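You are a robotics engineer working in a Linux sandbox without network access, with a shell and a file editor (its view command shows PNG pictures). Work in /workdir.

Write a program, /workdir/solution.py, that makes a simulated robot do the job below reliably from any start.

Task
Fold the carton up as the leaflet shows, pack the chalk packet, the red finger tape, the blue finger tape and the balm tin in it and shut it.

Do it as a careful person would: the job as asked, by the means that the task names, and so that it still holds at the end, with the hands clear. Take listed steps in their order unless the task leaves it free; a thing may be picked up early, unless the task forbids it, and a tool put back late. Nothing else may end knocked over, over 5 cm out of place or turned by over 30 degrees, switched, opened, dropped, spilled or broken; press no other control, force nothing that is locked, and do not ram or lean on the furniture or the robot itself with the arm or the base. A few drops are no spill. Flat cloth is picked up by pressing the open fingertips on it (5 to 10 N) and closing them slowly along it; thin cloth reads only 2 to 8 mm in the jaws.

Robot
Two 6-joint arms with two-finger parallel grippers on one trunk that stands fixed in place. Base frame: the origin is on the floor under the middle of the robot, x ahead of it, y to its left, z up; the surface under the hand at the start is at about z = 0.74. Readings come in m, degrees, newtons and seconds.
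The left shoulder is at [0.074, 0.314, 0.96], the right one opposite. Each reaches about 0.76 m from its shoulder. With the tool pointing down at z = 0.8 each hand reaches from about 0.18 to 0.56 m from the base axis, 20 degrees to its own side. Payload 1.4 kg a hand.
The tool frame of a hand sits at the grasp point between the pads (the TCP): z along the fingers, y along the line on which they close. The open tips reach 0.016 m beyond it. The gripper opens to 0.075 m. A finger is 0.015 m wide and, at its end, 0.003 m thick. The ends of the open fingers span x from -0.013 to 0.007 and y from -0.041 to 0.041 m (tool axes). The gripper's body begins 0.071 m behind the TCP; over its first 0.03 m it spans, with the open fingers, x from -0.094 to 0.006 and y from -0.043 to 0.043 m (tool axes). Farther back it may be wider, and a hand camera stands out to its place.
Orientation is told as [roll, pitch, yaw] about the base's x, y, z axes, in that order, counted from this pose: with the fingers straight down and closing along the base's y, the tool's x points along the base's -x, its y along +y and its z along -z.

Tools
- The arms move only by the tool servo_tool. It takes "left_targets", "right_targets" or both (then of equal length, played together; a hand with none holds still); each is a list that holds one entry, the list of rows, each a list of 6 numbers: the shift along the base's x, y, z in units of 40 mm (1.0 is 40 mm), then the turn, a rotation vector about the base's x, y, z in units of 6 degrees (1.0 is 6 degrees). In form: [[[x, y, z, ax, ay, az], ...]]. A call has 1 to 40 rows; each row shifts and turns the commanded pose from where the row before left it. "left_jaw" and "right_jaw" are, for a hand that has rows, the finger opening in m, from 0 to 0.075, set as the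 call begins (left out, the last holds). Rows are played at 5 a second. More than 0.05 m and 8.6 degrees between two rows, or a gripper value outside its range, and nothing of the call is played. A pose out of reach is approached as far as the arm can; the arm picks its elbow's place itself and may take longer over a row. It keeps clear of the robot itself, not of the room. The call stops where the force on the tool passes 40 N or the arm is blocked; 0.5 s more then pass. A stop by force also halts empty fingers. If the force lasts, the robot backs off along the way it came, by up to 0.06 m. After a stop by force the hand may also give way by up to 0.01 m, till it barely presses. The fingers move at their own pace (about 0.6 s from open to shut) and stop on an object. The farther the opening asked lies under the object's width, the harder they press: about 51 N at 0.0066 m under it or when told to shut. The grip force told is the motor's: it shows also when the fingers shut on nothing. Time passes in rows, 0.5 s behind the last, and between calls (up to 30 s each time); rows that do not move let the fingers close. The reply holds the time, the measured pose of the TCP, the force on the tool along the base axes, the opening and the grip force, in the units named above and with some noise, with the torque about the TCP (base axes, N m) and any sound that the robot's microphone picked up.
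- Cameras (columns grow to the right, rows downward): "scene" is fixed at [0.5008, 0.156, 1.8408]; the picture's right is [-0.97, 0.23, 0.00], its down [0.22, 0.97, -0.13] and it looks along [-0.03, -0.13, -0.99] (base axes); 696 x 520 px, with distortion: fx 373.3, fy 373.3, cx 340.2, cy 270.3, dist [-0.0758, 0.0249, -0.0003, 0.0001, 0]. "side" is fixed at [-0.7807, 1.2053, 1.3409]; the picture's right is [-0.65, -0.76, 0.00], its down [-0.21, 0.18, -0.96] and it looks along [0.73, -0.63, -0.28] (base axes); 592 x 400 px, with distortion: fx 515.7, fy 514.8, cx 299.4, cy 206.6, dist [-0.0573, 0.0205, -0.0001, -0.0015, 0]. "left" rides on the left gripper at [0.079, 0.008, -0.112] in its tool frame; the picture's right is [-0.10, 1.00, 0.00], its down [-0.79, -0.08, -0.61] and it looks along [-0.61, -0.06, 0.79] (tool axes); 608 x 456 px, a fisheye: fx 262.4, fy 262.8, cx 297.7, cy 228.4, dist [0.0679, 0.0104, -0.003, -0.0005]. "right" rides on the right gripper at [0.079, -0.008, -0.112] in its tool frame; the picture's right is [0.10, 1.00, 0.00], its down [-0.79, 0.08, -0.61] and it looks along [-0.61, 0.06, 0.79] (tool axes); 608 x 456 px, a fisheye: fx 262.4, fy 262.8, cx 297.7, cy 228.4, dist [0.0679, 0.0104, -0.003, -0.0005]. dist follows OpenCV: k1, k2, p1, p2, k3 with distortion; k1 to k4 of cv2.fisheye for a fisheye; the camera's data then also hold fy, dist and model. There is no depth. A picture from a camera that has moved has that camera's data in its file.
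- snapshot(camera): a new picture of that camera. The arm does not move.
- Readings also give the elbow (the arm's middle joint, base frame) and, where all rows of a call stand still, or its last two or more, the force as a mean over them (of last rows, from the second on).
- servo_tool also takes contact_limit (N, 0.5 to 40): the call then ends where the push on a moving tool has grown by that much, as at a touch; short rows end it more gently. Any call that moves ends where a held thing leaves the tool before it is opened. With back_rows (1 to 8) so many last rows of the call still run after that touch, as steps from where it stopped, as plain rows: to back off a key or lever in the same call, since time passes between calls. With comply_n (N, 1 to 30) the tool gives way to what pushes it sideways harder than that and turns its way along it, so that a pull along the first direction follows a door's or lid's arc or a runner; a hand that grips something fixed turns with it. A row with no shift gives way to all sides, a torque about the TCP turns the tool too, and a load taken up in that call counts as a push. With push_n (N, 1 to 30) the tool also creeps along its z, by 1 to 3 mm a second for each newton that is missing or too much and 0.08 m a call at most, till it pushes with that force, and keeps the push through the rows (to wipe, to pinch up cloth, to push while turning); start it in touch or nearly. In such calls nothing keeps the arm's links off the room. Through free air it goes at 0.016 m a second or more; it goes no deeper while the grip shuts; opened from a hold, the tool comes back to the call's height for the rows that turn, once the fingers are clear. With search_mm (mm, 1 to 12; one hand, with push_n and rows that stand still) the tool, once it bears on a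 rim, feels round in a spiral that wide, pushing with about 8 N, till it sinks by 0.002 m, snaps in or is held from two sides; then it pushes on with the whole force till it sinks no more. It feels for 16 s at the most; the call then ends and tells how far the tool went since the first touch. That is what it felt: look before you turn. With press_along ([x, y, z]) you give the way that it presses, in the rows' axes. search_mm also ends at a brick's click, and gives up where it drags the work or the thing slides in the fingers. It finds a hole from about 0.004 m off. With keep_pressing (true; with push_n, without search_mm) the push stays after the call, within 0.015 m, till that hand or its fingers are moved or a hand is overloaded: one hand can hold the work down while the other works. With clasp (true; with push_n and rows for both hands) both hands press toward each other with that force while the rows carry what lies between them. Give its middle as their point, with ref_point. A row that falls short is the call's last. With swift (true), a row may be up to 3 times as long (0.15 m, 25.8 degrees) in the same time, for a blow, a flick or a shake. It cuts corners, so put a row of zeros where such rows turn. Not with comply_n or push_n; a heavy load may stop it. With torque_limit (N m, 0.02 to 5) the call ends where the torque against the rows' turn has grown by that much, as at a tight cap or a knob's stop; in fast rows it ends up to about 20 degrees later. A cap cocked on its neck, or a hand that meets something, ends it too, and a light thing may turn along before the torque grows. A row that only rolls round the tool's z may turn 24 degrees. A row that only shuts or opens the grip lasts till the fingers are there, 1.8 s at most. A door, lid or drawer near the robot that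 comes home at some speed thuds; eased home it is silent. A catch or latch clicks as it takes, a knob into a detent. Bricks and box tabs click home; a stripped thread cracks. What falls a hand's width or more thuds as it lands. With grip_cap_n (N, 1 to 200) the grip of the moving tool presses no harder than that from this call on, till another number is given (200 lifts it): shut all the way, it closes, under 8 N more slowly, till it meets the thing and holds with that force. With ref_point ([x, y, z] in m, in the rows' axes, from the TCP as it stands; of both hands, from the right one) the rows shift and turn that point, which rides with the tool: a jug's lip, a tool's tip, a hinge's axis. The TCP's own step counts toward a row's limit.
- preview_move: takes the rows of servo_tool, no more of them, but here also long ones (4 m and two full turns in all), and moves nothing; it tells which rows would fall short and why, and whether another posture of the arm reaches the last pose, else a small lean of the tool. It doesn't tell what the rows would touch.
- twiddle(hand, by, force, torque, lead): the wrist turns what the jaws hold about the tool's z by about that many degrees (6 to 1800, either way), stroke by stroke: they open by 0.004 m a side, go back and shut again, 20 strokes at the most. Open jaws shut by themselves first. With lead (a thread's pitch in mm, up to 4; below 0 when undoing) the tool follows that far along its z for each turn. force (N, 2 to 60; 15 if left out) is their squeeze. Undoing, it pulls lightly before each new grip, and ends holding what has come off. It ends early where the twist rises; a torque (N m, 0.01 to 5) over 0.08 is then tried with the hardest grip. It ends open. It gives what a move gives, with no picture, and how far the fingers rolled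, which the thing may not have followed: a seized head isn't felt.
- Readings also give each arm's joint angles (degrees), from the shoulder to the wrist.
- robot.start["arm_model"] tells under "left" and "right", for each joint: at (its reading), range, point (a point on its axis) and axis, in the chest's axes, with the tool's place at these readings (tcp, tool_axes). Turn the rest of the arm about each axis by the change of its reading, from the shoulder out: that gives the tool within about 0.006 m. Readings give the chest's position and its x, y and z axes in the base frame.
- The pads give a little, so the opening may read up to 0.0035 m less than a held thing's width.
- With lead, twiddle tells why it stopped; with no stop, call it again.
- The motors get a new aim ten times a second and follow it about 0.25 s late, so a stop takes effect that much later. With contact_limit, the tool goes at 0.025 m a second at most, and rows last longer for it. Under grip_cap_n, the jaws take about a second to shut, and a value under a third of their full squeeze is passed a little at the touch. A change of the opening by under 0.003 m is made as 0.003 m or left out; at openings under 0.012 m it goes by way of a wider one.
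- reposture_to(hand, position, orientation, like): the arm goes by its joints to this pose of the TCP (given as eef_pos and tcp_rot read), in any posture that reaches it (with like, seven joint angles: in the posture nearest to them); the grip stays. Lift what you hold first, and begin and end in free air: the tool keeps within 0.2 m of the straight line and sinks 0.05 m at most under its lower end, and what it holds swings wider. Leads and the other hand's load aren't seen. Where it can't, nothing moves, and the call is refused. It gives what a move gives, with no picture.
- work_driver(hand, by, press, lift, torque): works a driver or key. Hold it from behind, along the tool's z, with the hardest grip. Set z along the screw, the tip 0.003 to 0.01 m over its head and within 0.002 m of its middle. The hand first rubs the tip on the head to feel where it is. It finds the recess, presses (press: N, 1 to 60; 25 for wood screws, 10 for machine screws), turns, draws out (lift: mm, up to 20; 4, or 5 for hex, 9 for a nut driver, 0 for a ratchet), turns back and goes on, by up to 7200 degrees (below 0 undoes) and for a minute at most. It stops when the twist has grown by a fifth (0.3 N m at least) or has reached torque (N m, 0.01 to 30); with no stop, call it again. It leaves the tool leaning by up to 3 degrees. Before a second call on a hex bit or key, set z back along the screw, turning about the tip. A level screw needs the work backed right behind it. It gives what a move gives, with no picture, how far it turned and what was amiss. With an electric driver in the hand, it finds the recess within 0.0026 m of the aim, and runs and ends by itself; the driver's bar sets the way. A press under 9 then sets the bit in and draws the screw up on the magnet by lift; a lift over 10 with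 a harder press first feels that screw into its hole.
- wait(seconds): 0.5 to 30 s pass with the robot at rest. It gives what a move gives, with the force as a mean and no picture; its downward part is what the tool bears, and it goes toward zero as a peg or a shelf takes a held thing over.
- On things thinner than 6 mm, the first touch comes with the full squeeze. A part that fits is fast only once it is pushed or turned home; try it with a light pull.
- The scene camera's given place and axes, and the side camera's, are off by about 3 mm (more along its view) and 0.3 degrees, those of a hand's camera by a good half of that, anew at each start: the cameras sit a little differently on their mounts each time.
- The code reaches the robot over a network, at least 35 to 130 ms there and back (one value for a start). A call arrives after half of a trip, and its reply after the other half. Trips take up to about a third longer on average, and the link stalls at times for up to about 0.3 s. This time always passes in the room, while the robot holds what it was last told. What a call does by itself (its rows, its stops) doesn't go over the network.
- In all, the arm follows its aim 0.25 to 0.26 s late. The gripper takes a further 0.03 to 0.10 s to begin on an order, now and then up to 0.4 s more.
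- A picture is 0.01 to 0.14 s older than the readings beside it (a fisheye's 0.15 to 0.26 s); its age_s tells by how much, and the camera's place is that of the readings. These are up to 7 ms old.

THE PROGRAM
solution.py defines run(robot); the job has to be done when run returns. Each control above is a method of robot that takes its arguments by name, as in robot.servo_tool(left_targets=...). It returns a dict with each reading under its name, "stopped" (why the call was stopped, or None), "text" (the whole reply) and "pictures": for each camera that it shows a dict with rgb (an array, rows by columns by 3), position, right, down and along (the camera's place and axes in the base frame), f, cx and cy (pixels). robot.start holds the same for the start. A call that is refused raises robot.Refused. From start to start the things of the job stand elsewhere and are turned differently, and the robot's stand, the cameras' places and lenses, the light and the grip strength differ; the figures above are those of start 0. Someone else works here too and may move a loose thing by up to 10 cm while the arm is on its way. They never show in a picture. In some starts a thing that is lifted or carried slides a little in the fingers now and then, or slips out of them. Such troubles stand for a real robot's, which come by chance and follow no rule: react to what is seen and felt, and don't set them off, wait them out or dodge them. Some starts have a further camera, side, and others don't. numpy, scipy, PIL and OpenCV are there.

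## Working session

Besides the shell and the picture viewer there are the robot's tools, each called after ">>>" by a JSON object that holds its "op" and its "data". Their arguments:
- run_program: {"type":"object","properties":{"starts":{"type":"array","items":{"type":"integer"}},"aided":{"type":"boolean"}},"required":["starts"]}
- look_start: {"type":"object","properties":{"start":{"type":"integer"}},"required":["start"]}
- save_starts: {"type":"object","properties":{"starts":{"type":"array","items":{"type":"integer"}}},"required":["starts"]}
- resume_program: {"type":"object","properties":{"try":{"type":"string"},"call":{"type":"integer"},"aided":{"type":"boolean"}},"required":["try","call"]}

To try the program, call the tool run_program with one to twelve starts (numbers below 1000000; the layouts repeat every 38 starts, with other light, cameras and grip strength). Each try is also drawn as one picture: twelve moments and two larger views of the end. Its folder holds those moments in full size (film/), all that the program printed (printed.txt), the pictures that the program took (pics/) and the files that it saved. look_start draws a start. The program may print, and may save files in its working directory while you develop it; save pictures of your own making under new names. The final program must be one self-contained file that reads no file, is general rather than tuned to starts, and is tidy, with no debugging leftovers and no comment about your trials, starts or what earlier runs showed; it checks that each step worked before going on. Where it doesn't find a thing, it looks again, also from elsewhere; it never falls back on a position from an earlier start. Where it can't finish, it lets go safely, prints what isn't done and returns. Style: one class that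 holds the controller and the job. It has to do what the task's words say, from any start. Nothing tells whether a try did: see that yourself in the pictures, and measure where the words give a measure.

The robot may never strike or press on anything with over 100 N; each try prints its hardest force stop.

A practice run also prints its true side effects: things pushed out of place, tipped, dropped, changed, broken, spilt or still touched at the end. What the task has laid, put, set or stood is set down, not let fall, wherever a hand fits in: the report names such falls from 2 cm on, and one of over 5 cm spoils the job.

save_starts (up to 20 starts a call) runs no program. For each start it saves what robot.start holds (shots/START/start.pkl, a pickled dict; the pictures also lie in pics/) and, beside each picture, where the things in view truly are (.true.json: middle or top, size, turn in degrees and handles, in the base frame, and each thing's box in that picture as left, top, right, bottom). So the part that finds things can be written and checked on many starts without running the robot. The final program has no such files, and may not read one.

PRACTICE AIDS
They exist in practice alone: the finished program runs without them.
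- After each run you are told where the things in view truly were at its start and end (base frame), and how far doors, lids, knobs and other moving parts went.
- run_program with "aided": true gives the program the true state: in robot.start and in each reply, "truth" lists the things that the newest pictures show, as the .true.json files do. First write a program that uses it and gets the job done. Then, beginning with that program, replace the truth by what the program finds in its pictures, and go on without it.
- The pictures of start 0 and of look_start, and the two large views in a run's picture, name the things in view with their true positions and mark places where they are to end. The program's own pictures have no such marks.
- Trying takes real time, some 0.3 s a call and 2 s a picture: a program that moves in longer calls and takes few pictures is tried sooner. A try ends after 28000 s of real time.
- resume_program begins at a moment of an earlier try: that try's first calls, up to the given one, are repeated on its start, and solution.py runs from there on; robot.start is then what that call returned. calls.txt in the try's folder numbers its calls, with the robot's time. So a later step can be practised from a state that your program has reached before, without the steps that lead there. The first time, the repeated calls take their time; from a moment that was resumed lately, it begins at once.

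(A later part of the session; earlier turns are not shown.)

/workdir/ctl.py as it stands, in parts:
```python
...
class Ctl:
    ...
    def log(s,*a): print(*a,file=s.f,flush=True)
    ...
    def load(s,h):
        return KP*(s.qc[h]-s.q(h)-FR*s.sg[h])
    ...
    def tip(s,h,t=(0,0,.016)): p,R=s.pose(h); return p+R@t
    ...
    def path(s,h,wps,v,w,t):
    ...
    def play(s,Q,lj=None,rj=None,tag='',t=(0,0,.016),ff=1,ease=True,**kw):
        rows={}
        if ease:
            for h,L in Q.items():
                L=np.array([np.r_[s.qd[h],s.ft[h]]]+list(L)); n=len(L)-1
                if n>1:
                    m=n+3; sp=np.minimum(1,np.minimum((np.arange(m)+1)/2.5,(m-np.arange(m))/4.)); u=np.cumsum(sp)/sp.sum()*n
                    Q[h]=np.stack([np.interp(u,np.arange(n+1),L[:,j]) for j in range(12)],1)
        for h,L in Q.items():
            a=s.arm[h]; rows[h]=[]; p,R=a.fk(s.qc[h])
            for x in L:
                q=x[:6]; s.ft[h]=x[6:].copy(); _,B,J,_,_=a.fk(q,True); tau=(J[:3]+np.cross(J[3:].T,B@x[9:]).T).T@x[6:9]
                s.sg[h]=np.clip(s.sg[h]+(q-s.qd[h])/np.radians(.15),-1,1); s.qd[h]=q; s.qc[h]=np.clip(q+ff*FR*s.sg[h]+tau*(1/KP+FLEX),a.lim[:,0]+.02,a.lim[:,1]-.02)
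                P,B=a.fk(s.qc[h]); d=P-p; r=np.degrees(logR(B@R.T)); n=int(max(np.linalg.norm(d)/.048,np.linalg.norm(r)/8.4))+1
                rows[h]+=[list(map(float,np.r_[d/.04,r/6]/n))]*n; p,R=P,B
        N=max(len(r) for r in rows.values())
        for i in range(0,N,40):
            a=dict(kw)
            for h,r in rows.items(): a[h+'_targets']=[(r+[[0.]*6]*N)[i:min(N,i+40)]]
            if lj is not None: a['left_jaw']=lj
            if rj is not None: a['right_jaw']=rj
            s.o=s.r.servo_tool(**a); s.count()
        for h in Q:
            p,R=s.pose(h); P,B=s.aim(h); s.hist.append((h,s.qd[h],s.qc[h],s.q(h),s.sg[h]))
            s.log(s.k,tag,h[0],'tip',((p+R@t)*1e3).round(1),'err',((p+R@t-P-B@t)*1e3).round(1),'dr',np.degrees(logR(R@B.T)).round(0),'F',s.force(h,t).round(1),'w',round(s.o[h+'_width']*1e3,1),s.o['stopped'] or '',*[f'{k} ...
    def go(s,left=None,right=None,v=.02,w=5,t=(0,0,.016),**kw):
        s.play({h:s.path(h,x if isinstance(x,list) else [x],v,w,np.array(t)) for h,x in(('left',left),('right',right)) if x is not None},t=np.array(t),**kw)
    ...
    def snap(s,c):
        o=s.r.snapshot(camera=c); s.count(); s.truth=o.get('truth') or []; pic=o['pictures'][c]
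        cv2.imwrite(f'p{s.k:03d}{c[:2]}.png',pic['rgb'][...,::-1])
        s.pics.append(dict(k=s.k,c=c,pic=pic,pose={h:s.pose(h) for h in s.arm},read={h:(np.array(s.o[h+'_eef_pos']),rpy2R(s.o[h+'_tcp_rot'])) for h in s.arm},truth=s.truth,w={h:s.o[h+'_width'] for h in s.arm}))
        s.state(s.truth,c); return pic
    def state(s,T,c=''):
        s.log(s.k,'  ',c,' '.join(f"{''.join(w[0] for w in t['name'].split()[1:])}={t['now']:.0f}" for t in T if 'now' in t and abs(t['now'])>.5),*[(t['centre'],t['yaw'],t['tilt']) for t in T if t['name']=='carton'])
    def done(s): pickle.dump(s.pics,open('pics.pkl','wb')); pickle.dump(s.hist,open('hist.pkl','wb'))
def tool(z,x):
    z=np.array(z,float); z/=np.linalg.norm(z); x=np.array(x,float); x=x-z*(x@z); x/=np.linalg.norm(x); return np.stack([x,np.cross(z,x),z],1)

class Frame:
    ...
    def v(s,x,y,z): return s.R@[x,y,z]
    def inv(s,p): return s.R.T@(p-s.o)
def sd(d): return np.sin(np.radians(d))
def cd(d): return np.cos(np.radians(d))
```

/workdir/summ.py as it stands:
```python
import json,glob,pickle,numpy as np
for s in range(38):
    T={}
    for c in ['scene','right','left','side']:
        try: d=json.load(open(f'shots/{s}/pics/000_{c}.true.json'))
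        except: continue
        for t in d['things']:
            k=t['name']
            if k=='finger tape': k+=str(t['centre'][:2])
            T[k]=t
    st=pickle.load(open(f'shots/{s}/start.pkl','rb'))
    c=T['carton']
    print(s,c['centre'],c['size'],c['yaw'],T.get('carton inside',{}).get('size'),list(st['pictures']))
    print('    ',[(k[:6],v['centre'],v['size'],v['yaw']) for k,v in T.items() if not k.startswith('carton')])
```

```bash
cd /workdir && cat solution.py && cat dev.py kin.py cam.py last.sh mont.py && cat fit0.py
```

```text
import sys; sys.path.insert(0,'/workdir')
from ctl import *
def run(robot):
    c=Ctl(robot,23); C=Frame(.348,.058,-174)
    Rr=Rx(32)@Rz(6)@R0
    def RL(t,l=12): return rv(C.v(np.radians(l),0,0))@tool(C.v(sd(t),0,-cd(t)),C.v(0,-1,0))
    w=.07; T=(.004,w/2,.016); y=-.055; R=RL(8)
    c.go(right=(C(0.02,.06,.06),Rr),left=(C(-.12,y,.07),RL(8)),rj=0,lj=w)
    c.go(right=(C(0.02,.06,.007),Rr),v=.008); c.go(right=(C(0.02,.06,.003),Rr,[0,0,-14]),v=.004)
    c.go(left=(C(-.155,y,.004),R),t=T,v=.008)
    c.go(left=(C(-.155,y,0),R,[0,0,-1.5]),t=T,v=.003)
    c.go(left=[(C(-.146,y,0),R,C.v(1,0,-1.5)),(C(-.146,y,0),R,C.v(4,0,-1))],t=T,v=.003); c.snap('left')
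    def arc(a,r=.049): return C(-.0965-r*cd(a),y,r*sd(a))
    for a in(5,10,16,25,35,45):
        c.go(left=(arc(a),R,C.v(3.5*cd(a)+.5*sd(a),0,-3.5*sd(a)+.5*cd(a))),t=T,v=.003,tag=f'a{a}'); c.snap('left')
    c.go(left=(C(-.16,y,.035),R),t=T,v=.006); c.snap('left')
    c.done()
import numpy as np, cv2, json, pickle, time
from scipy.spatial.transform import Rotation as Rot
np.set_printoptions(precision=4,suppress=True,linewidth=200)
R0=np.diag([-1.,1,-1])
def rpy2R(r): return Rot.from_euler('xyz',r,degrees=True).as_matrix()@R0
def R2rpy(R): return Rot.from_matrix(R@R0).as_euler('xyz',degrees=True)
def rv(v): return Rot.from_rotvec(v).as_matrix()
def logR(R): return Rot.from_matrix(R).as_rotvec()
def Rz(d): return rv([0,0,np.radians(d)])
def Ry(d): return rv([0,np.radians(d),0])
def Rx(d): return rv([np.radians(d),0,0])
class Dev:
    def __init__(s,robot,cmd=None):
        s.r=robot; s.o=robot.start; s.cmd=cmd or {h:s.pose(h) for h in('left','right')}; s.n=0
    def pose(s,h): return np.array(s.o[h+'_eef_pos']),rpy2R(s.o[h+'_tcp_rot'])
    def rows(s,h,wps,v=0.03,w=7,n=None):
        p,R=s.cmd[h]; out=[]
        for P,Q in wps:
            P=p if P is None else np.array(P,float); Q=R if Q is None else Q
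            d=P-p; a=logR(Q@R.T)
            k=n or max(1,int(np.ceil(max(np.linalg.norm(d)/v,np.degrees(np.linalg.norm(a))/w))))
            out+= [list(np.r_[d/k/0.04,np.degrees(a)/k/6])]*k; p,R=P,Q
        s.cmd[h]=(p,R); return out
    def go(s,left=None,right=None,v=0.03,w=7,lj=None,rj=None,show=True,n=None,**kw):
        rows={}
        for h,x in(('left',left),('right',right)):
            if x is not None: rows[h]=s.rows(h,x if isinstance(x,list) else [x],v,w,n)
        N=max(len(r) for r in rows.values())
        for i in range(0,N,40):
            a=dict(kw)
            for h,r in rows.items():
                r=r+[[0]*6]*(N-len(r)); a[h+'_targets']=[[list(map(float,x)) for x in r[i:i+40]]]
            if lj is not None: a['left_jaw']=lj
            if rj is not None: a['right_jaw']=rj
            s.o=s.r.servo_tool(**a)
        if show:
            for h in rows:
                p,R=s.pose(h); print(h,'t',s.o['time'],'p',p,'err mm',((p-s.cmd[h][0])*1e3).round(1),'deg',np.degrees(logR(R@s.cmd[h][1].T)).round(1),'F',s.o[h+'_wrist_force'],'w',s.o[h+'_width'],s.o['stopped'])
        return s.o
    def snap(s,c):
        o=s.r.snapshot(camera=c); s.last=o; s.n+=1
        return o
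from dev import *
J6=[0,1,3,4,5,6]
class Arm:
    def __init__(s,start,h):
        m=start['arm_model'][h]; o=np.array(start['chest position']); A=np.array(start['chest axes']).T
        s.q0=np.radians(np.array(m['at'])[J6]); s.lim=np.radians(np.array(m['range'])[J6])
        s.pt=np.array(m['point'])[J6]@A.T+o; s.ax=np.array(m['axis'])[J6]@A.T; s.ax/=np.linalg.norm(s.ax,axis=1,keepdims=True)
        s.p0=A@np.array(m['tcp'])+o; u,_,v=np.linalg.svd(A@np.array(m['tool_axes']).T); s.R0=u@v
    def fk(s,q,full=False):
        R=np.eye(3); t=np.zeros(3); P=[];A=[]
        Rs=Rot.from_rotvec(s.ax*(q-s.q0)[:,None]).as_matrix()
        for i in range(6):
            P.append(R@s.pt[i]+t); A.append(R@s.ax[i]); t=t+R@(s.pt[i]-Rs[i]@s.pt[i]); R=R@Rs[i]
        p=R@s.p0+t; R=R@s.R0
        if not full: return p,R
        P=np.array(P);A=np.array(A); return p,R,np.vstack([np.cross(A,p-P).T,A.T]),P,A
    def ik(s,p,R,q,n=60):
        q=q.copy()
        for i in range(n):
            a,B,J,_,_=s.fk(q,True); e=np.r_[p-a,0.2*logR(R@B.T)]; J[3:]*=.2
            if np.linalg.norm(e)<1e-4: break
            d=np.linalg.solve(J.T@J+1e-5*np.eye(6),J.T@e); d*=min(1,.4/np.abs(d).max()); q=np.clip(q+d,s.lim[:,0],s.lim[:,1])
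        return q,np.linalg.norm(e)
def qof(o,h): return np.radians(np.array(o[h+'_joint angles'])[J6])
import numpy as np, cv2, json
class Cam:
    def __init__(s,d,rgb=None):
        s.p=np.array(d['position'],float); M=np.array([d['right'],d['down'],d['along']],float).T
        u,_,v=np.linalg.svd(M); s.R=u@v
        s.f=np.array([d['f'],d.get('fy',d['f'])]); s.c=np.array([d['cx'],d['cy']]); s.k=np.array(d.get('dist',[0]*5),float); s.fish=d.get('model')=='fisheye'
        s.rgb=d['rgb'] if rgb is None else rgb
    def proj(s,P):
        q=(np.asarray(P,float)-s.p)@s.R; k=s.k
        if s.fish:
            r=np.hypot(q[...,0],q[...,1])+1e-12; t=np.arctan2(r,q[...,2]); t2=t*t
            xy=q[...,:2]*(t*(1+t2*(k[0]+t2*(k[1]+t2*(k[2]+t2*k[3]))))/r)[...,None]
        else:
            x,y=q[...,0]/q[...,2],q[...,1]/q[...,2]; r2=x*x+y*y; g=1+r2*(k[0]+r2*(k[1]+r2*k[4]))
            xy=np.stack([x*g+2*k[2]*x*y+k[3]*(r2+2*x*x),y*g+k[2]*(r2+2*y*y)+2*k[3]*x*y],-1)
        return xy*s.f+s.c
    def ray(s,uv):
        uv=np.asarray(uv,float); K=np.array([[s.f[0],0,s.c[0]],[0,s.f[1],s.c[1]],[0,0,1]])
        if s.fish:
            xy=(uv-s.c)/s.f; r=np.linalg.norm(xy,axis=-1)+1e-12; t=r.copy(); k=s.k
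            for _ in range(15): t2=t*t; t=r/(1+t2*(k[0]+t2*(k[1]+t2*(k[2]+t2*k[3]))))
            d=np.concatenate([xy*(np.sin(t)/r)[...,None],np.cos(t)[...,None]],-1)
        else:
            xy=cv2.undistortPoints(uv.reshape(-1,1,2),K,s.k).reshape(uv.shape); d=np.concatenate([xy,np.ones(xy.shape[:-1]+(1,))],-1); d/=np.linalg.norm(d,axis=-1,keepdims=True)
        return d@s.R.T
    def hit(s,uv,z):
        d=s.ray(uv); return s.p+d*((z-s.p[2])/d[...,2])[...,None]
    def sample(s,P,img=None):
        uv=s.proj(P).astype(np.float32); return cv2.remap(s.rgb if img is None else img,uv[...,0],uv[...,1],cv2.INTER_CUBIC)
def load(path):
    return Cam(json.load(open(path+'.json')),cv2.imread(path+'.png')[...,::-1].copy())
#!/bin/bash
cd /workdir; D=$(ls -d runs/*|tail -1); echo $D; tail -n ${3:-80} $D/log.txt; F=$(ls $D/p[0-9]*.png | tail -n ${1:-12}); [ -n "$F" ] && python3 mont.py m1.png ${4:-4} ${2:-.6} $F
import sys,cv2,numpy as np,glob
# mont.py out cols scale files...
out,cols,sc=sys.argv[1],int(sys.argv[2]),float(sys.argv[3]); fs=sys.argv[4:]
ims=[]
for f in fs:
    i=cv2.imread(f); i=cv2.resize(i,None,fx=sc,fy=sc,interpolation=cv2.INTER_CUBIC if sc>1 else cv2.INTER_AREA)
    i=np.clip(255*(i/255.)**0.75,0,255).astype(np.uint8)
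    cv2.putText(i,f.split('/')[-1][:-4],(3,14),0,0.5,(0,255,255),1); ims.append(i)
H=max(i.shape[0] for i in ims);W=max(i.shape[1] for i in ims)
ims=[cv2.copyMakeBorder(i,0,H-i.shape[0],0,W-i.shape[1],0) for i in ims]
while len(ims)%cols: ims.append(ims[0]*0)
cv2.imwrite(out,np.vstack([np.hstack(ims[i:i+cols]) for i in range(0,len(ims),cols)]))
from cam import *
from scipy.spatial.transform import Rotation as Rot
from scipy.ndimage import map_coordinates
HALF=np.array([(0,-.184),(.034,-.184),(.038,-.1865),(.068,-.1865),(.072,-.184),(.091,-.184),(.094,-.1374),(.095,-.1310),(.0985,-.1310),(.0985,-.1375),(.1325,-.1375),(.143,-.1165),(.1457,-.078),(.1457,.078),(.143,.118),(.1325,.1345),(.0985,.1345),(.093,.136),(.107,.144),(.121,.160),(.1327,.181),(.1327,.261),(.093,.276),(.092,.2835),(.087,.285),(.076,.325),(0,.325)])
def outline(H=HALF): return np.vstack([H,(H*[-1,1])[-2:0:-1]])
def samples(O,step=0.004):
    P=[];N=[];I=[]
    for i,(a,b) in enumerate(zip(O,np.roll(O,-1,0))):
        L=np.linalg.norm(b-a); n=int(L/step)
        if n<2: continue
        t=(np.arange(n)+.5)/n; P.append(a+t[:,None]*(b-a)); N+= [[(b-a)[1]/L,-(b-a)[0]/L]]*n; I+=[i]*n
    return np.vstack(P),np.array(N),np.array(I)
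def feat(rgb,s=0.8):
    f=cv2.GaussianBlur(rgb.astype(np.float32),(0,0),s)+4
    return (f[...,0]-f[...,1])/(f[...,0]+f[...,1])
def place(P,pose,z=0.743):
    a=pose[2]; return np.stack([pose[0]+P[...,0]*np.cos(a)-P[...,1]*np.sin(a),pose[1]+P[...,0]*np.sin(a)+P[...,1]*np.cos(a),P[...,0]*0+z],-1)
def coarse(c,pose,rng=0.05,ang=8):
    res=0.003; F=feat(c.rgb); v=F[(c.rgb.sum(2)>120)]; c.mid=(np.percentile(v,8)+np.percentile(v,92))/2; F=F-c.mid; xs=np.arange(-0.16-rng,0.16+rng,res); ys=np.arange(-0.2-rng,0.34+rng,res); X,Y=np.meshgrid(xs,ys)
    n=int(rng/res); T=np.zeros((X.shape[0]-2*n,X.shape[1]-2*n),np.uint8)
    cv2.fillPoly(T,[((outline()-[xs[n],ys[n]])/res).round().astype(np.int32)],1); T=np.where(T>0,1,-1*cv2.dilate(T,np.ones((9,9))).astype(float)).astype(np.float32)
    best=None
    for a in np.arange(-ang,ang+.1,1.):
        p=np.array(pose)+[0,0,np.radians(a)]; I=np.clip(c.sample(place(np.stack([X,Y],-1),p),F),-.04,.04)
        S=cv2.matchTemplate(I,T,cv2.TM_CCORR); _,m,_,l=cv2.minMaxLoc(S)
        if best is None or m>best[0]: best=(m,np.r_[place((np.array(l)-n)*res,p)[:2],p[2]])
    return best[1]
def edges(c,F,P,N,rng,valid=None):
    u=c.proj(P); n=c.proj(P+N*1e-3)-u; T=np.cross([0,0,1],N); t=c.proj(P+T*1e-3)-u; t/=np.linalg.norm(t,axis=1,keepdims=True)
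    m=np.stack([t[:,1],-t[:,0]],1); m*=np.sign((m*n).sum(1))[:,None]
    s=np.arange(-rng-3,rng+3.01,.5); U=u[:,None]+s[None,:,None]*m[:,None]
    V=np.mean([map_coordinates(F,[(U+k*t[:,None])[...,1],(U+k*t[:,None])[...,0]],order=1,cval=np.nan) for k in(-1,0,1)],0)
    g=np.nan_to_num(V[:,4:-8]-V[:,8:-4]); ins=V[:,:-12]; out=V[:,12:]
    g=g*(ins>c.mid+0.02)*(out<c.mid-0.02); k=g.argmax(1); ii=np.arange(len(k)); kk=np.clip(k,1,g.shape[1]-2)
    g0=np.nan_to_num(V[:,4:-8]-V[:,8:-4]); a,b,cc=g0[ii,kk-1],g0[ii,kk],g0[ii,kk+1]; off=np.clip(.5*(a-cc)/(a-2*b+cc-1e-9),-1,1)
    d=s[6:-6][kk]+off*.5; ok=(g[ii,k]>0.03)&(k==kk)
    return u+d[:,None]*m,m,ok
def fitcam(c,pose,O=None):
    # moves camera c so that the blank at pose fits
    q=coarse(c,pose); a=pose[2]-q[2]; Rr=Rot.from_rotvec([0,0,a]).as_matrix()
    c.p=Rr@(c.p-[q[0],q[1],0])+[pose[0],pose[1],0]; c.R=Rr@c.R
    P2,N2,I=samples(outline() if O is None else O); P=place(P2,pose,0.7425); N=place(N2,[0,0,pose[2]],0); F=feat(c.rgb)
    for rng in(16,12,8,5,3,3):
        e,m,ok=edges(c,F,P,N,rng)
        for it in range(4):
            r=((c.proj(P)-e)*m).sum(1); J=[]; p0,R0=c.p,c.R
            for k in range(6):
                d=np.zeros(6); d[k]=1e-5; c.p=p0+d[:3]; c.R=Rot.from_rotvec(d[3:]).as_matrix()@R0
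                J.append((((c.proj(P)-e)*m).sum(1)-r)/1e-5)
            J=np.array(J).T; w=ok/(1+(r/(rng/5))**2); H=J.T@(J*w[:,None]); d=-np.linalg.solve(H+np.diag([1e4]*3+[1e2]*3),J.T@(w*r))
            c.p=p0+d[:3]; c.R=Rot.from_rotvec(d[3:]).as_matrix()@R0
    return dict(n=ok.sum(),rms=np.sqrt((w*r*r).sum()/w.sum()),e=e,ok=ok,r=r,I=I,P=P,H=H,m=m,N=N)
def draw(c,res):
    im=cv2.resize(c.rgb[...,::-1],None,fx=2,fy=2)
    for u in c.proj(res['P']): cv2.circle(im,tuple(((u+.25)*2).round().astype(int)),1,(0,255,255),-1)
    for u in res['e'][res['ok']]: cv2.circle(im,tuple(((u+.25)*2).round().astype(int)),1,(0,0,255),-1)
    return im
if __name__=='__main__':
    np.set_printoptions(precision=2,suppress=True)
    pose=[0.348,0.058,np.radians(-174)]; o=[]
    for n in ['004_left','011_left','019_right','002_scene']:
        c=load('runs/003_start23/pics/'+n); p0,R0=c.p,c.R; r=fitcam(c,pose)
        print(n,r['n'],r['rms'],(c.p-p0)*1e3,np.degrees(Rot.from_matrix(c.R@R0.T).as_rotvec())); o.append(draw(c,r))
    cv2.imwrite('m1.png',np.vstack([o[0][:600],o[2][:700]]))
```

View /workdir/start0/pics/000_scene.png

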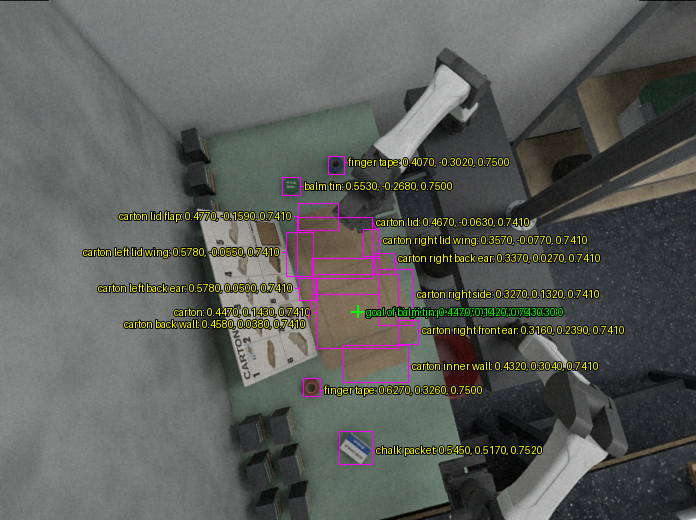

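View /workdir/start0/pics/000_side.png

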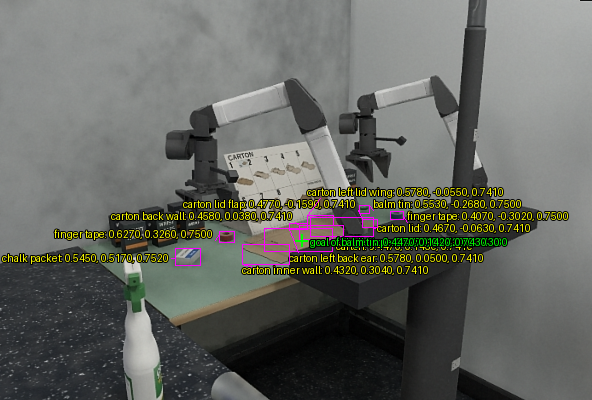

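```bash
cd /workdir && ls runs && ./last.sh 8 .6 40 && ls shots/23 shots/23/pics && python3 -c "
import json
d=json.load(open('shots/23/pics/'+[f for f in __import__('os').listdir('shots/23/pics') if 'scene' in f and 'true' in f][0]))
for t in (d if isinstance(d,list) else d.get('things',d)): print(t)
"
```

```text
003_start23
004_start23
004_start24
005_start23
006_start23
007_start23
008_start23
009_start23
010_start23
011_start23
runs/011_start23
1  l tip [460.2 126.1 810.9] err [-1.4  0.9  0.9] dr [-0.  0.  1.] F [ 0.2 -0.  -0.6] w 70.1 
1  r tip [332.1  -7.3 795.3] err [-2.2 -3.5 -4.7] dr [-1.  0. -0.] F [-0.2  0.   0.3] w 0.0 
2  r tip [331.7  -7.3 742.6] err [-2.7 -3.5 -4.4] dr [-1.  0. -0.] F [-0.3 -0.1  0.4] w 0.0 
3  r tip [333.3  -3.5 745.5] err [-1.1  0.3  2.5] dr [ 1.  0. -0.] F [ -0.5   0.2 -16.1] w 0.0 
4  l tip [493.4 129.3 742.7] err [-3.   0.4 -1.3] dr [-0.  0. -0.] F [-0.2  0.2  0.7] w 70.1 
5  l tip [491.8 129.7 738.8] err [-4.6  0.7 -1.2] dr [-0.  0.  0.] F [-0.   0.2 -0.9] w 69.8 
6  l tip [490.3 128.1 741.7] err [2.9 0.1 1.8] dr [-1. -1.  1.] F [-4.3 -0.3 -0.8] w 70.4 
7    left  ([0.348, 0.058, 0.741], -174.0, 0)
8 a5 l tip [488.8 128.7 741.4] err [ 2.1  0.9 -2.8] dr [-1. -0.  0.] F [-4.1 -0.2  2. ] w 70.4 
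9    left  ([0.348, 0.058, 0.741], -174.0, 0)
10 a10 l tip [488.4 129.1 742.5] err [ 2.2  1.3 -6. ] dr [-0. -0.  1.] F [-4.4 -0.2  2.9] w 70.4 
11    left ls=1 ([0.347, 0.058, 0.741], -174.0, 0)
12 a16 l tip [484.5 131.5 744.4] err [-0.6  3.8 -9. ] dr [-0.  0.  0.] F [-4.6 -0.4  3.6] w 70.4 
13    left ls=4 ([0.345, 0.059, 0.741], -173.0, 0)
14 a25 l tip [439.3 131.6 747.1] err [-43.1   4.2 -13.6] dr [1. 8. 0.] F [0.2 0.2 1.7] w 70.1 
15    left  ([0.343, 0.059, 0.741], -173.0, 0)
16 a35 l tip [436.6 132.7 752.8] err [-41.5   5.7 -15.2] dr [1. 8. 0.] F [0.3 0.  1.7] w 70.1 
17    left  ([0.343, 0.059, 0.741], -173.0, 0)
18 a45 l tip [431.2 133.8 759.5] err [-41.5   7.4 -15.1] dr [1. 9. 1.] F [ 0.6 -0.1  1.3] w 70.1 
19    left  ([0.343, 0.059, 0.741], -173.0, 0)
20  l tip [499.5 126.2 774.9] err [-1.8 -3.2 -0.2] dr [-1.  1.  0.] F [0.5 0.6 0.1] w 70.1 
21    left  ([0.343, 0.059, 0.741], -173.0, 0)
shots/23:
pics
start.pkl

shots/23/pics:
000_left.json
000_left.png
000_left.true.json
000_right.json
000_right.png
000_right.true.json
000_scene.json
000_scene.png
000_scene.true.json
000_side.json
000_side.png
000_side.true.json
{'name': 'carton', 'centre': [0.348, 0.058, 0.741], 'size': [0.193, 0.163, 0.003], 'yaw': -174.0, 'tilt': 0, 'foot_top_z': [0.74, 0.743], 'box': [296, 217, 399, 325]}
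{'name': 'chalk packet', 'centre': [0.317, 0.348, 0.752], 'size': [0.075, 0.05, 0.024], 'yaw': -179.0, 'tilt': 0, 'foot_top_z': [0.74, 0.764], 'box': [454, 303, 487, 345]}
{'name': 'carton inside', 'top': [0.348, 0.057, 0.743], 'size': [0.166, 0.126], 'yaw': -174.0}
{'name': 'finger tape', 'centre': [0.357, 0.425, 0.75], 'size': [0.048, 0.048, 0.02], 'yaw': -7.0, 'tilt': 0, 'foot_top_z': [0.74, 0.76], 'box': [478, 346, 501, 369]}
{'name': 'finger tape', 'centre': [0.62, -0.343, 0.75], 'size': [0.048, 0.048, 0.02], 'yaw': 4.0, 'tilt': 0, 'foot_top_z': [0.74, 0.76], 'box': [120, 269, 144, 292]}
{'name': 'balm tin', 'centre': [0.534, -0.228, 0.75], 'size': [0.05, 0.05, 0.02], 'yaw': 34.0, 'tilt': 0, 'foot_top_z': [0.74, 0.76], 'box': [183, 263, 207, 286]}
{'name': 'carton inner wall', 'centre': [0.332, 0.219, 0.741], 'handles': [[0.331, 0.235, 0.741]], 'moves': 'turns', 'axis': [1.0, 0.1, 0.0], 'pivot': [0.335, 0.195, 0.741], 'now': -0.0, 'shut_open': [90.0, 0.0], 'box': [402, 259, 439, 311]}
{'name': 'carton wall top', 'centre': [0.335, 0.192, 0.741], 'moves': 'turns', 'axis': [1.0, 0.1, 0.0], 'pivot': [0.335, 0.188, 0.741], 'now': -0.0, 'shut_open': [90.0, 0.0], 'box': [407, 257, 421, 283]}
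{'name': 'carton front wall', 'centre': [0.338, 0.164, 0.741], 'moves': 'turns', 'axis': [1.0, 0.1, 0.0], 'pivot': [0.34, 0.14, 0.741], 'now': -0.0, 'shut_open': [90.0, 0.0], 'box': [363, 247, 419, 334]}
{'name': 'carton left front ear', 'centre': [0.458, 0.177, 0.741], 'handles': [[0.446, 0.199, 0.741]], 'moves': 'turns', 'axis': [1.0, 0.1, 0.0], 'pivot': [0.462, 0.148, 0.741], 'now': -0.0, 'shut_open': [90.0, 0.0], 'box': [352, 325, 385, 351]}
{'name': 'carton right back ear', 'centre': [0.238, -0.059, 0.741], 'handles': [[0.244, -0.079, 0.741]], 'moves': 'turns', 'axis': [-1.0, -0.1, 0.0], 'pivot': [0.235, -0.032, 0.741], 'now': 0.0, 'shut_open': [90.0, 0.0], 'box': [324, 195, 344, 217]}
{'name': 'carton right front ear', 'centre': [0.217, 0.153, 0.741], 'handles': [[0.219, 0.176, 0.741]], 'moves': 'turns', 'axis': [1.0, 0.1, 0.0], 'pivot': [0.219, 0.124, 0.741], 'now': -0.0, 'shut_open': [90.0, 0.0], 'box': [398, 229, 428, 256]}
{'name': 'carton right lid wing', 'centre': [0.259, -0.162, 0.741], 'handles': [[0.246, -0.175, 0.741]], 'moves': 'turns', 'axis': [-0.1, 1.0, 0.0], 'pivot': [0.277, -0.157, 0.741], 'now': 0.0, 'shut_open': [90.0, 0.0]}
{'name': 'carton back wall', 'centre': [0.359, -0.047, 0.741], 'moves': 'turns', 'axis': [-1.0, -0.1, 0.0], 'pivot': [0.356, -0.023, 0.741], 'now': -0.0, 'shut_open': [90.0, 0.0], 'box': [276, 213, 333, 293]}
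{'name': 'carton right side', 'centre': [0.228, 0.046, 0.741], 'moves': 'turns', 'axis': [-0.1, 1.0, 0.0], 'pivot': [0.252, 0.049, 0.741], 'now': 0.0, 'shut_open': [90.0, 0.0], 'box': [335, 199, 407, 246]}
{'name': 'carton lid', 'centre': [0.369, -0.148, 0.741], 'moves': 'turns', 'axis': [-1.0, -0.1, 0.0], 'pivot': [0.361, -0.072, 0.741], 'now': 0.0, 'shut_open': [90.0, 0.0], 'box': [217, 182, 308, 282]}
```

```bash
cd /workdir && python3 - <<'E'
import re
s=open('ctl.py').read()
s=s.replace("if 'sound' in k or 'short' in k or 'hear' in k])","if 'sound' in k or 'short' in k or 'hear' in k])\n        s.state(s.o.get('truth') or [],'now')")
open('ctl.py','w').write(s)
E
cat > solution.py <<'E'
import sys; sys.path.insert(0,'/workdir')
from ctl import *
def run(robot):
    c=Ctl(robot,23); C=Frame(.348,.058,-174)
    c.snap('scene')
    Rr=Rx(35)@Rz(6)@R0
    def RL(t,l=15): return rv(C.v(np.radians(l),0,0))@tool(C.v(sd(t),0,-cd(t)),C.v(0,-1,0))
    w=.07; T=(.004,w/2,.016); y=-.04
    c.go(right=(C(-0.04,.05,.06),Rr),left=(C(-.12,y,.07),RL(0)),rj=0,lj=w)
    c.go(right=(C(-0.04,.05,.007),Rr),v=.008); c.go(right=(C(-0.04,.05,.003),Rr,[0,0,-20]),v=.004)
    def arc(a,r=.049): return C(-.0965-r*cd(a),y,r*sd(a))
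    for tilt,N in((0,7),):
        R=RL(tilt)
        c.go(left=(C(-.153,y,.004),R),t=T,v=.008)
        c.go(left=(C(-.153,y,0),R,[0,0,-4]),t=T,v=.003)
        c.go(left=[(C(-.146,y,0),R,C.v(3,0,-4)),(C(-.146,y,0),R,C.v(N,0,-3))],t=T,v=.003); c.snap('left')
        for a in(8,16,28,45,60):
            c.go(left=(arc(a),R,C.v(N*cd(a)+2*sd(a),0,-N*sd(a)+2*cd(a))),t=T,v=.005,tag=f'a{a}',ease=False)
        c.snap('left')
        c.go(left=(C(-.16,y,.045),R),t=T,v=.006); c.snap('left'); c.snap('scene')
    c.done()
E
cat lay.py | head -30; python3 summ.py | cut -c1-200 | head -40
```

```text
from cam import *
res=0.004; xs=np.arange(1.05,-0.05,-res); ys=np.arange(0.75,-0.75,-res); Y,X=np.meshgrid(ys,xs); ims=[]
for s in range(38):
    c=load(f'shots/{s}/pics/000_scene'); i=c.sample(np.stack([X,Y,X*0+.74],-1))[...,::-1].copy(); i=(255*(i/255)**.7).astype(np.uint8)
    px=lambda x,y:(int((0.75-y)/res),int((1.05-x)/res))
    for y in(.3,-.3): cv2.circle(i,px(.06,y),5,(0,0,255),-1)
    for x in(.2,.4,.6): cv2.drawMarker(i,px(x,0),(255,0,0),0,6)
    cv2.putText(i,str(s),(3,18),0,.7,(0,255,255),2); ims.append(i)
ims+=[ims[0]*0]*2
cv2.imwrite('m1.png',np.vstack([np.hstack(ims[i:i+5]) for i in range(0,20,5)]))
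cv2.imwrite('m2.png',np.vstack([np.hstack(ims[i:i+5]) for i in range(20,40,5)]))
0 [0.447, 0.143, 0.741] [0.193, 0.163, 0.003] -174.0 [0.166, 0.126] ['scene', 'right', 'left', 'side']
     [('chalk ', [0.545, 0.517, 0.752], [0.075, 0.05, 0.024], -51.0), ('finger', [0.627, 0.326, 0.75], [0.048, 0.048, 0.02], 27.0), ('finger', [0.407, -0.302, 0.75], [0.048, 0.048, 0.02], -177.0), ('b
1 [0.377, 0.118, 0.741] [0.193, 0.163, 0.003] -174.0 [0.166, 0.126] ['scene', 'right', 'left', 'side']
     [('chalk ', [0.356, 0.427, 0.752], [0.075, 0.05, 0.024], 0.0), ('finger', [0.598, 0.365, 0.75], [0.048, 0.048, 0.02], 120.0), ('finger', [0.313, -0.38, 0.75], [0.048, 0.048, 0.02], -115.0), ('bal
2 [0.508, 0.018, 0.741] [0.193, 0.163, 0.003] -179.0 [0.166, 0.126] ['scene', 'right', 'left', 'side']
     [('chalk ', [0.564, 0.353, 0.752], [0.075, 0.05, 0.024], -125.0), ('finger', [0.425, 0.311, 0.75], [0.048, 0.048, 0.02], 126.0), ('finger', [0.577, -0.363, 0.75], [0.048, 0.048, 0.02], -135.0), (
3 [0.509, 0.025, 0.741] [0.193, 0.163, 0.003] -169.0 [0.166, 0.126] ['scene', 'right', 'left', 'side']
     [('chalk ', [0.579, 0.352, 0.752], [0.075, 0.05, 0.024], 166.0), ('finger', [0.4, 0.263, 0.75], [0.048, 0.048, 0.02], 5.0), ('finger', [0.611, -0.366, 0.75], [0.048, 0.048, 0.02], 78.0), ('balm t
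4 [0.32, 0.058, 0.741] [0.193, 0.163, 0.003] -21.0 [0.166, 0.126] ['scene', 'right', 'left', 'side']
     [('chalk ', [0.251, 0.404, 0.752], [0.075, 0.05, 0.024], 102.0), ('finger', [0.37, 0.428, 0.75], [0.048, 0.048, 0.02], -145.0), ('finger', [0.35, -0.219, 0.75], [0.048, 0.048, 0.02], 111.0), ('ba
5 [0.452, 0.094, 0.741] [0.193, 0.163, 0.003] 153.0 [0.166, 0.126] ['scene', 'right', 'left', 'side']
     [('chalk ', [0.544, 0.345, 0.752], [0.075, 0.05, 0.024], 175.0), ('finger', [0.403, 0.393, 0.75], [0.048, 0.048, 0.02], 125.0), ('finger', [0.755, -0.293, 0.75], [0.048, 0.048, 0.02], -107.0), ('
6 [0.353, 0.107, 0.741] [0.193, 0.163, 0.003] 165.0 [0.166, 0.126] ['scene', 'right', 'left', 'side']
     [('chalk ', [0.458, 0.36, 0.752], [0.075, 0.05, 0.024], -96.0), ('finger', [0.467, 0.484, 0.75], [0.048, 0.048, 0.02], 27.0), ('finger', [0.651, -0.213, 0.75], [0.048, 0.048, 0.02], 111.0), ('bal
7 [0.445, 0.082, 0.741] [0.193, 0.163, 0.003] 163.0 [0.166, 0.126] ['scene', 'right', 'left', 'side']
     [('chalk ', [0.344, 0.415, 0.752], [0.075, 0.05, 0.024], 106.0), ('finger', [0.575, 0.419, 0.75], [0.048, 0.048, 0.02], 36.0), ('finger', [0.518, -0.375, 0.75], [0.048, 0.048, 0.02], -54.0), ('ba
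8 [0.515, 0.076, 0.741] [0.193, 0.163, 0.003] -176.0 [0.166, 0.126] ['scene', 'right', 'left', 'side']
     [('chalk ', [0.652, 0.35, 0.752], [0.075, 0.05, 0.024], -10.0), ('finger', [0.522, 0.323, 0.75], [0.048, 0.048, 0.02], 134.0), ('finger', [0.655, -0.326, 0.75], [0.048, 0.048, 0.02], -70.0), ('ba
9 [0.292, 0.021, 0.741] [0.193, 0.163, 0.003] 159.0 [0.166, 0.126] ['scene', 'right', 'left', 'side']
     [('chalk ', [0.518, 0.278, 0.752], [0.075, 0.05, 0.024], -20.0), ('finger', [0.468, 0.434, 0.75], [0.048, 0.048, 0.02], -53.0), ('finger', [0.299, -0.354, 0.75], [0.048, 0.048, 0.02], -75.0), ('b
10 [0.383, 0.034, 0.741] [0.193, 0.163, 0.003] 155.0 [0.166, 0.126] ['scene', 'right', 'left', 'side']
     [('chalk ', [0.304, 0.444, 0.752], [0.075, 0.05, 0.024], -4.0), ('finger', [0.431, 0.382, 0.75], [0.048, 0.048, 0.02], 37.0), ('finger', [0.505, -0.341, 0.75], [0.048, 0.048, 0.02], -109.0), ('ba
11 [0.5, -0.014, 0.741] [0.193, 0.163, 0.003] 149.0 [0.166, 0.126] ['scene', 'right', 'left', 'side']
     [('chalk ', [0.646, 0.348, 0.752], [0.075, 0.05, 0.024], -145.0), ('finger', [0.487, 0.309, 0.75], [0.048, 0.048, 0.02], 170.0), ('finger', [0.694, -0.409, 0.75], [0.048, 0.048, 0.02], -179.0), (
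12 [0.467, -0.074, 0.741] [0.193, 0.163, 0.003] -180.0 [0.166, 0.126] ['scene', 'right', 'left', 'side']
     [('chalk ', [0.639, 0.327, 0.752], [0.075, 0.05, 0.024], 112.0), ('finger', [0.451, 0.277, 0.75], [0.048, 0.048, 0.02], -55.0), ('finger', [0.547, -0.457, 0.75], [0.048, 0.048, 0.02], -54.0), ('b
13 [0.461, 0.008, 0.741] [0.193, 0.163, 0.003] 152.0 [0.166, 0.126] ['scene', 'right', 'left', 'side']
     [('chalk ', [0.629, 0.253, 0.752], [0.075, 0.05, 0.024], -139.0), ('finger', [0.589, 0.423, 0.75], [0.048, 0.048, 0.02], 62.0), ('finger', [0.525, -0.35, 0.75], [0.048, 0.048, 0.02], 165.0), ('ba
14 [0.469, 0.162, 0.741] [0.193, 0.163, 0.003] 162.0 [0.166, 0.126] ['scene', 'right', 'left', 'side']
     [('chalk ', [0.553, 0.444, 0.752], [0.075, 0.05, 0.024], -62.0), ('finger', [0.359, 0.483, 0.75], [0.048, 0.048, 0.02], -14.0), ('finger', [0.448, -0.23, 0.75], [0.048, 0.048, 0.02], 130.0), ('ba
15 [0.488, 0.031, 0.741] [0.193, 0.163, 0.003] 152.0 [0.166, 0.126] ['scene', 'right', 'left', 'side']
     [('chalk ', [0.666, 0.238, 0.752], [0.075, 0.05, 0.024], 46.0), ('finger', [0.462, 0.283, 0.75], [0.048, 0.048, 0.02], 14.0), ('finger', [0.633, -0.508, 0.75], [0.048, 0.048, 0.02], -113.0), ('ba
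16 [0.422, 0.062, 0.741] [0.193, 0.163, 0.003] 158.0 [0.166, 0.126] ['scene', 'right', 'left', 'side']
     [('chalk ', [0.637, 0.392, 0.752], [0.075, 0.05, 0.024], 83.0), ('finger', [0.535, 0.367, 0.75], [0.048, 0.048, 0.02], 129.0), ('finger', [0.649, -0.305, 0.75], [0.048, 0.048, 0.02], -41.0), ('ba
17 [0.364, 0.117, 0.741] [0.193, 0.163, 0.003] -166.0 [0.166, 0.126] ['scene', 'right', 'left', 'side']
     [('chalk ', [0.51, 0.485, 0.752], [0.075, 0.05, 0.024], -128.0), ('finger', [0.435, 0.359, 0.75], [0.048, 0.048, 0.02], 13.0), ('finger', [0.651, -0.282, 0.75], [0.048, 0.048, 0.02], -129.0), ('b
18 [0.411, 0.151, 0.741] [0.193, 0.163, 0.003] -176.0 [0.166, 0.126] ['scene', 'right', 'left', 'side']
     [('chalk ', [0.515, 0.543, 0.752], [0.075, 0.05, 0.024], -8.0), ('finger', [0.373, 0.423, 0.75], [0.048, 0.048, 0.02], -40.0), ('finger', [0.668, -0.253, 0.75], [0.048, 0.048, 0.02], -11.0), ('ba
19 [0.522, 0.134, 0.741] [0.193, 0.163, 0.003] 148.0 [0.166, 0.126] ['scene', 'right', 'left', 'side']
     [('chalk ', [0.736, 0.405, 0.752], [0.075, 0.05, 0.024], -78.0), ('finger', [0.445, 0.372, 0.75], [0.048, 0.048, 0.02], -85.0), ('finger', [0.502, -0.229, 0.75], [0.048, 0.048, 0.02], -83.0), ('b
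```

>>> {"op": "run_program", "data": {"starts": [23], "aided": true}}

```text
start 23: the program ran to its end; ended at 25 s after 17 calls; force stops 0; side effects: kit box is still touched; picture: runs/012_start23/film.png
truly, at the start (base frame, m): carton middle [0.348, 0.058, 0.741], turned -174.0 degrees; chalk packet middle [0.317, 0.348, 0.752], turned -179.0 degrees; carton inside top [0.348, 0.057, 0.743], turned -174.0 degrees; finger tape middle [0.357, 0.425, 0.75], turned -7.0 degrees; finger tape middle [0.62, -0.343, 0.75], turned 4.0 degrees; balm tin middle [0.534, -0.228, 0.75], turned 34.0 degrees; carton inner wall middle [0.332, 0.219, 0.741], turned to -0.0 degrees (shut 90.0, open 0.0); carton wall top middle [0.335, 0.192, 0.741], turned to -0.0 degrees (shut 90.0, open 0.0); carton front wall middle [0.338, 0.164, 0.741], turned to -0.0 degrees (shut 90.0, open 0.0); carton left front ear middle [0.458, 0.177, 0.741], turned to -0.0 degrees (shut 90.0, open 0.0); carton right back ear middle [0.238, -0.059, 0.741], turned to 0.0 degrees (shut 90.0, open 0.0); carton right front ear middle [0.217, 0.153, 0.741], turned to -0.0 degrees (shut 90.0, open 0.0); carton right lid wing middle [0.259, -0.162, 0.741], turned to 0.0 degrees (shut 90.0, open 0.0); carton back wall middle [0.359, -0.047, 0.741], turned to -0.0 degrees (shut 90.0, open 0.0); carton right side middle [0.228, 0.046, 0.741], turned to 0.0 degrees (shut 90.0, open 0.0); carton lid middle [0.369, -0.148, 0.741], turned to 0.0 degrees (shut 90.0, open 0.0)
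truly, at the end (base frame, m): carton middle [0.348, 0.058, 0.741], turned -174.0 degrees; chalk packet middle [0.317, 0.348, 0.752], turned -179.0 degrees; carton inside top [0.348, 0.057, 0.743], turned -174.0 degrees; finger tape middle [0.357, 0.425, 0.75], turned -7.0 degrees; finger tape middle [0.62, -0.343, 0.75], turned 4.0 degrees; balm tin middle [0.534, -0.228, 0.75], turned 34.0 degrees; carton back wall middle [0.359, -0.047, 0.741], turned to 0.0 degrees (shut 90.0, open 0.0); carton left side middle [0.469, 0.07, 0.741], turned to 0.0 degrees (shut 90.0, open 0.0); carton left front ear middle [0.458, 0.177, 0.742], turned to 0.0 degrees (shut 90.0, open 0.0); carton left back ear middle [0.479, -0.035, 0.742], turned to 0.0 degrees (shut 90.0, open 0.0); carton front wall middle [0.337, 0.164, 0.742], turned to -0.0 degrees (shut 90.0, open 0.0); carton lid middle [0.369, -0.148, 0.742], turned to -0.0 degrees (shut 90.0, open 0.0); carton wall top middle [0.335, 0.192, 0.742], turned to -0.0 degrees (shut 90.0, open 0.0); carton right back ear middle [0.238, -0.059, 0.741], turned to 0.0 degrees (shut 90.0, open 0.0); carton left lid wing middle [0.479, -0.14, 0.741], turned to 0.0 degrees (shut 90.0, open 0.0); carton right side middle [0.227, 0.046, 0.742], turned to 0.0 degrees (shut 90.0, open 0.0)
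truly, parts that move: carton inner wall turns from 90 (shut) to 0 (open) degrees: -0 at the start, -0 to -0 on the way, -0 at the end; carton wall top turns from 90 (shut) to 0 (open) degrees: -0 at the start, -0 to -0 on the way, -0 at the end; carton front wall turns from 90 (shut) to 0 (open) degrees: -0 at the start, -0 to -0 on the way, -0 at the end; carton left front ear turns from 90 (shut) to 0 (open) degrees: -0 at the start, -0 to -0 on the way, 0 at the end; carton right back ear turns from 90 (shut) to 0 (open) degrees: 0 at the start, 0 to 0 on the way, 0 at the end; carton right front ear turns from 90 (shut) to 0 (open) degrees: -0 at the start, -0 to -0 on the way, -0 at the end; carton right lid wing turns from 90 (shut) to 0 (open) degrees: 0 at the start, 0 to 0 on the way, 0 at the end; carton back wall turns from 90 (shut) to 0 (open) degrees: -0 at the start, -0 to -0 on the way, 0 at the end
```

```bash
cd /workdir && ./last.sh 4 .7 40 2
```

```text
runs/012_start23
1    scene  ([0.348, 0.058, 0.741], -174.0, 0)
2  l tip [464.  110.2 810.6] err [ 0.8 -0.2  0.6] dr [-0. -0.  0.] F [-0.1  0.1 -0.2] w 70.1 
2  r tip [395.2  12.4 798.7] err [ 2.2 -0.  -1.3] dr [-0. -0. -0.] F [-0.3 -0.1  0.1] w 0.0 
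2    now  ([0.348, 0.058, 0.741], -174.0, 0)
3  r tip [389.9   9.3 743.2] err [-3.2 -3.1 -3.8] dr [-0.  0.  0.] F [-0.2  0.1 -0.1] w 0.0 
3    now  ([0.348, 0.058, 0.741], -174.0, 0)
4  r tip [390.1  13.9 746.8] err [-2.9  1.5  3.8] dr [2. 0. 0.] F [ -0.7  -0.3 -22.2] w 0.0 
4    now  ([0.348, 0.058, 0.741], -174.0, 0)
5  l tip [493.1 116.2 741. ] err [-2.9  2.4 -3. ] dr [-0.  0.  0.] F [-0.4  0.1  1.4] w 70.1 
5    now  ([0.348, 0.058, 0.741], -174.0, 0)
6  l tip [495.  114.8 741.9] err [-0.9  1.   1.8] dr [-0.  0.  0.] F [ 0.1 -0.  -4.3] w 69.8 
6    now  ([0.348, 0.058, 0.741], -174.0, 0)
7  l tip [484.8 111.4 745.7] err [-4.3 -1.6  5.7] dr [-0. -0.  0.] F [-6.2 -0.5 -5.5] w 70.4 
7    now  ([0.348, 0.058, 0.741], -174.0, 0)
8    left  ([0.348, 0.058, 0.741], -174.0, 0)
9 a8 l tip [457.5 112.4 744.1] err [-30.5  -0.5  -2.7] dr [ 1.  5. -0.] F [-3.3 -0.4 -2.1] w 70.1 
9    now  ([0.348, 0.058, 0.741], -174.0, 0)
10 a16 l tip [440.6 115.5 743.5] err [-46.    2.8 -10. ] dr [1. 9. 0.] F [-2.4 -0.1 -1.2] w 70.1 
10    now  ([0.348, 0.058, 0.741], -174.0, 0)
11 a28 l tip [418.3 122.  743.3] err [-64.5   9.7 -19.6] dr [ 2. 13.  1.] F [-1.3 -0.3  0. ] w 70.1 
11    now  ([0.348, 0.058, 0.741], -174.0, 0)
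12 a45 l tip [395.5 129.9 745.3] err [-78.8  18.4 -29.3] dr [ 4. 16.  1.] F [-0.2 -0.6  1.8] w 70.1 
12    now  ([0.348, 0.058, 0.741], -174.0, 0)
13 a60 l tip [386.6 130.3 751.7] err [-77.6  19.9 -30.8] dr [ 4. 16.  1.] F [ 0.5 -0.5  1.1] w 70.1 
13    now  ([0.348, 0.058, 0.741], -174.0, 0)
14    left  ([0.348, 0.058, 0.741], -174.0, 0)
15  l tip [493.7 113.2 784. ] err [-9.3 -1.3 -1. ] dr [-1.  2. -0.] F [ 1.6  0.3 -0.6] w 70.1 
15    now  ([0.348, 0.058, 0.741], -174.0, 0)
16    left  ([0.348, 0.058, 0.741], -174.0, 0)
17    scene  ([0.348, 0.058, 0.741], -174.0, 0)
```

View /workdir/runs/012_start23/p008le.png

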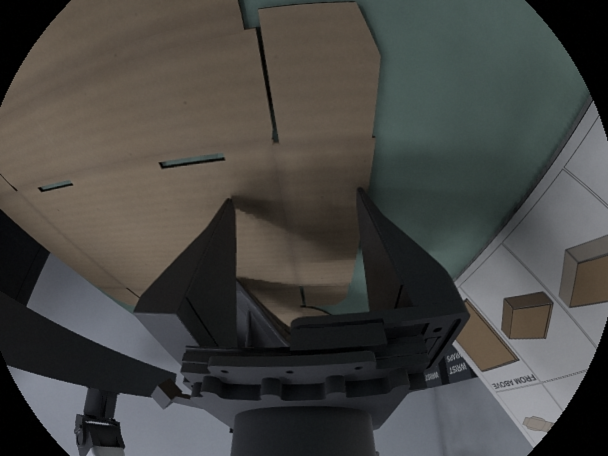

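```bash
cd /workdir && cat runs/012_start23/calls.txt | cut -c1-400 | sed -n 5,10p; ls runs/012_start23 runs/012_start23/film
```

```text
5 13.0 s servo_tool
6 14.6 s servo_tool
7 16.8 s servo_tool
8 16.9 s snapshot
9 17.9 s servo_tool
10 18.9 s servo_tool
runs/012_start23:
calls.txt
film
film.png
hist.pkl
log.txt
p001sc.png
p008le.png
p014le.png
p016le.png
p017sc.png
pics
pics.pkl
printed.txt
solution.py
states.pkl

runs/012_start23/film:
00_0s.png
01_0s.png
02_0s.png
03_7s.png
04_13s.png
05_13s.png
06_19s.png
07_19s.png
08_25s.png
09_25s.png
10_25s.png
11_25s.png
```

```bash
cd /workdir && sed -i "/s.state(s.o.get('truth') or \[\],'now')/d" ctl.py && cat > solution.py <<'E'
import sys; sys.path.insert(0,'/workdir')
from ctl import *
def run(robot):
    c=Ctl(robot,23); C=Frame(.348,.058,-174)
    Rr=Rx(35)@Rz(6)@R0
    def RP(t,l=15): return rv(C.v(np.radians(l),0,0))@tool(C.v(sd(t),0,-cd(t)),C.v(0,-1,0))
    def RX(t,l=15): return rv(C.v(np.radians(l),0,0))@tool(C.v(sd(t),0,-cd(t)),C.v(1,0,0))
    y=-.05
    c.go(right=(C(-0.04,.06,.06),Rr),left=(C(-.12,y,.07),RP(0)),rj=0,lj=.075)
    c.go(right=(C(-0.04,.06,.007),Rr),v=.008); c.go(right=(C(-0.04,.06,.003),Rr,[0,0,-20]),v=.004)
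    def arc(a,r=.049): return C(-.0965-r*cd(a),y,r*sd(a))
    for name,R,T,w,N in(('pad7',RP(7),(.004,.0375,.016),.075,7),('y14',RP(14),(.004,-.002,.016),0,7),('x0',RX(0,10),(.005,0,.016),0,7),('x-8',RX(-8,10),(.005,0,.016),0,7),('x15',RX(15,10),(.005,0,.016),0,7)):
        c.log('==',name)
        c.go(left=(C(-.155,y,.03),R),t=T,lj=w); c.go(left=(C(-.155,y,.004),R),t=T,v=.008)
        c.go(left=(C(-.155,y,0),R,[0,0,-4]),t=T,v=.003)
        c.go(left=[(C(-.146,y,0),R,C.v(3,0,-4)),(C(-.146,y,0),R,C.v(N,0,-3))],t=T,v=.003); c.snap('left')
        for a in(10,25,45):
            c.go(left=(arc(a),R,C.v(N*cd(a)+2*sd(a),0,-N*sd(a)+2*cd(a))),t=T,v=.005,tag=f'a{a}',ease=False); c.snap('left')
            ls=[t['now'] for t in c.truth if t['name']=='carton left side'][0]
            if C.inv(c.tip('left',T))[0]>-.12 and ls<15: break
        c.go(left=[(C(-.14,y,.055),R),(C(-.16,y,.055),R)],t=T,v=.01); c.snap('left')
        if ls>20: break
    c.done()
E
```

```text
(no output)
```

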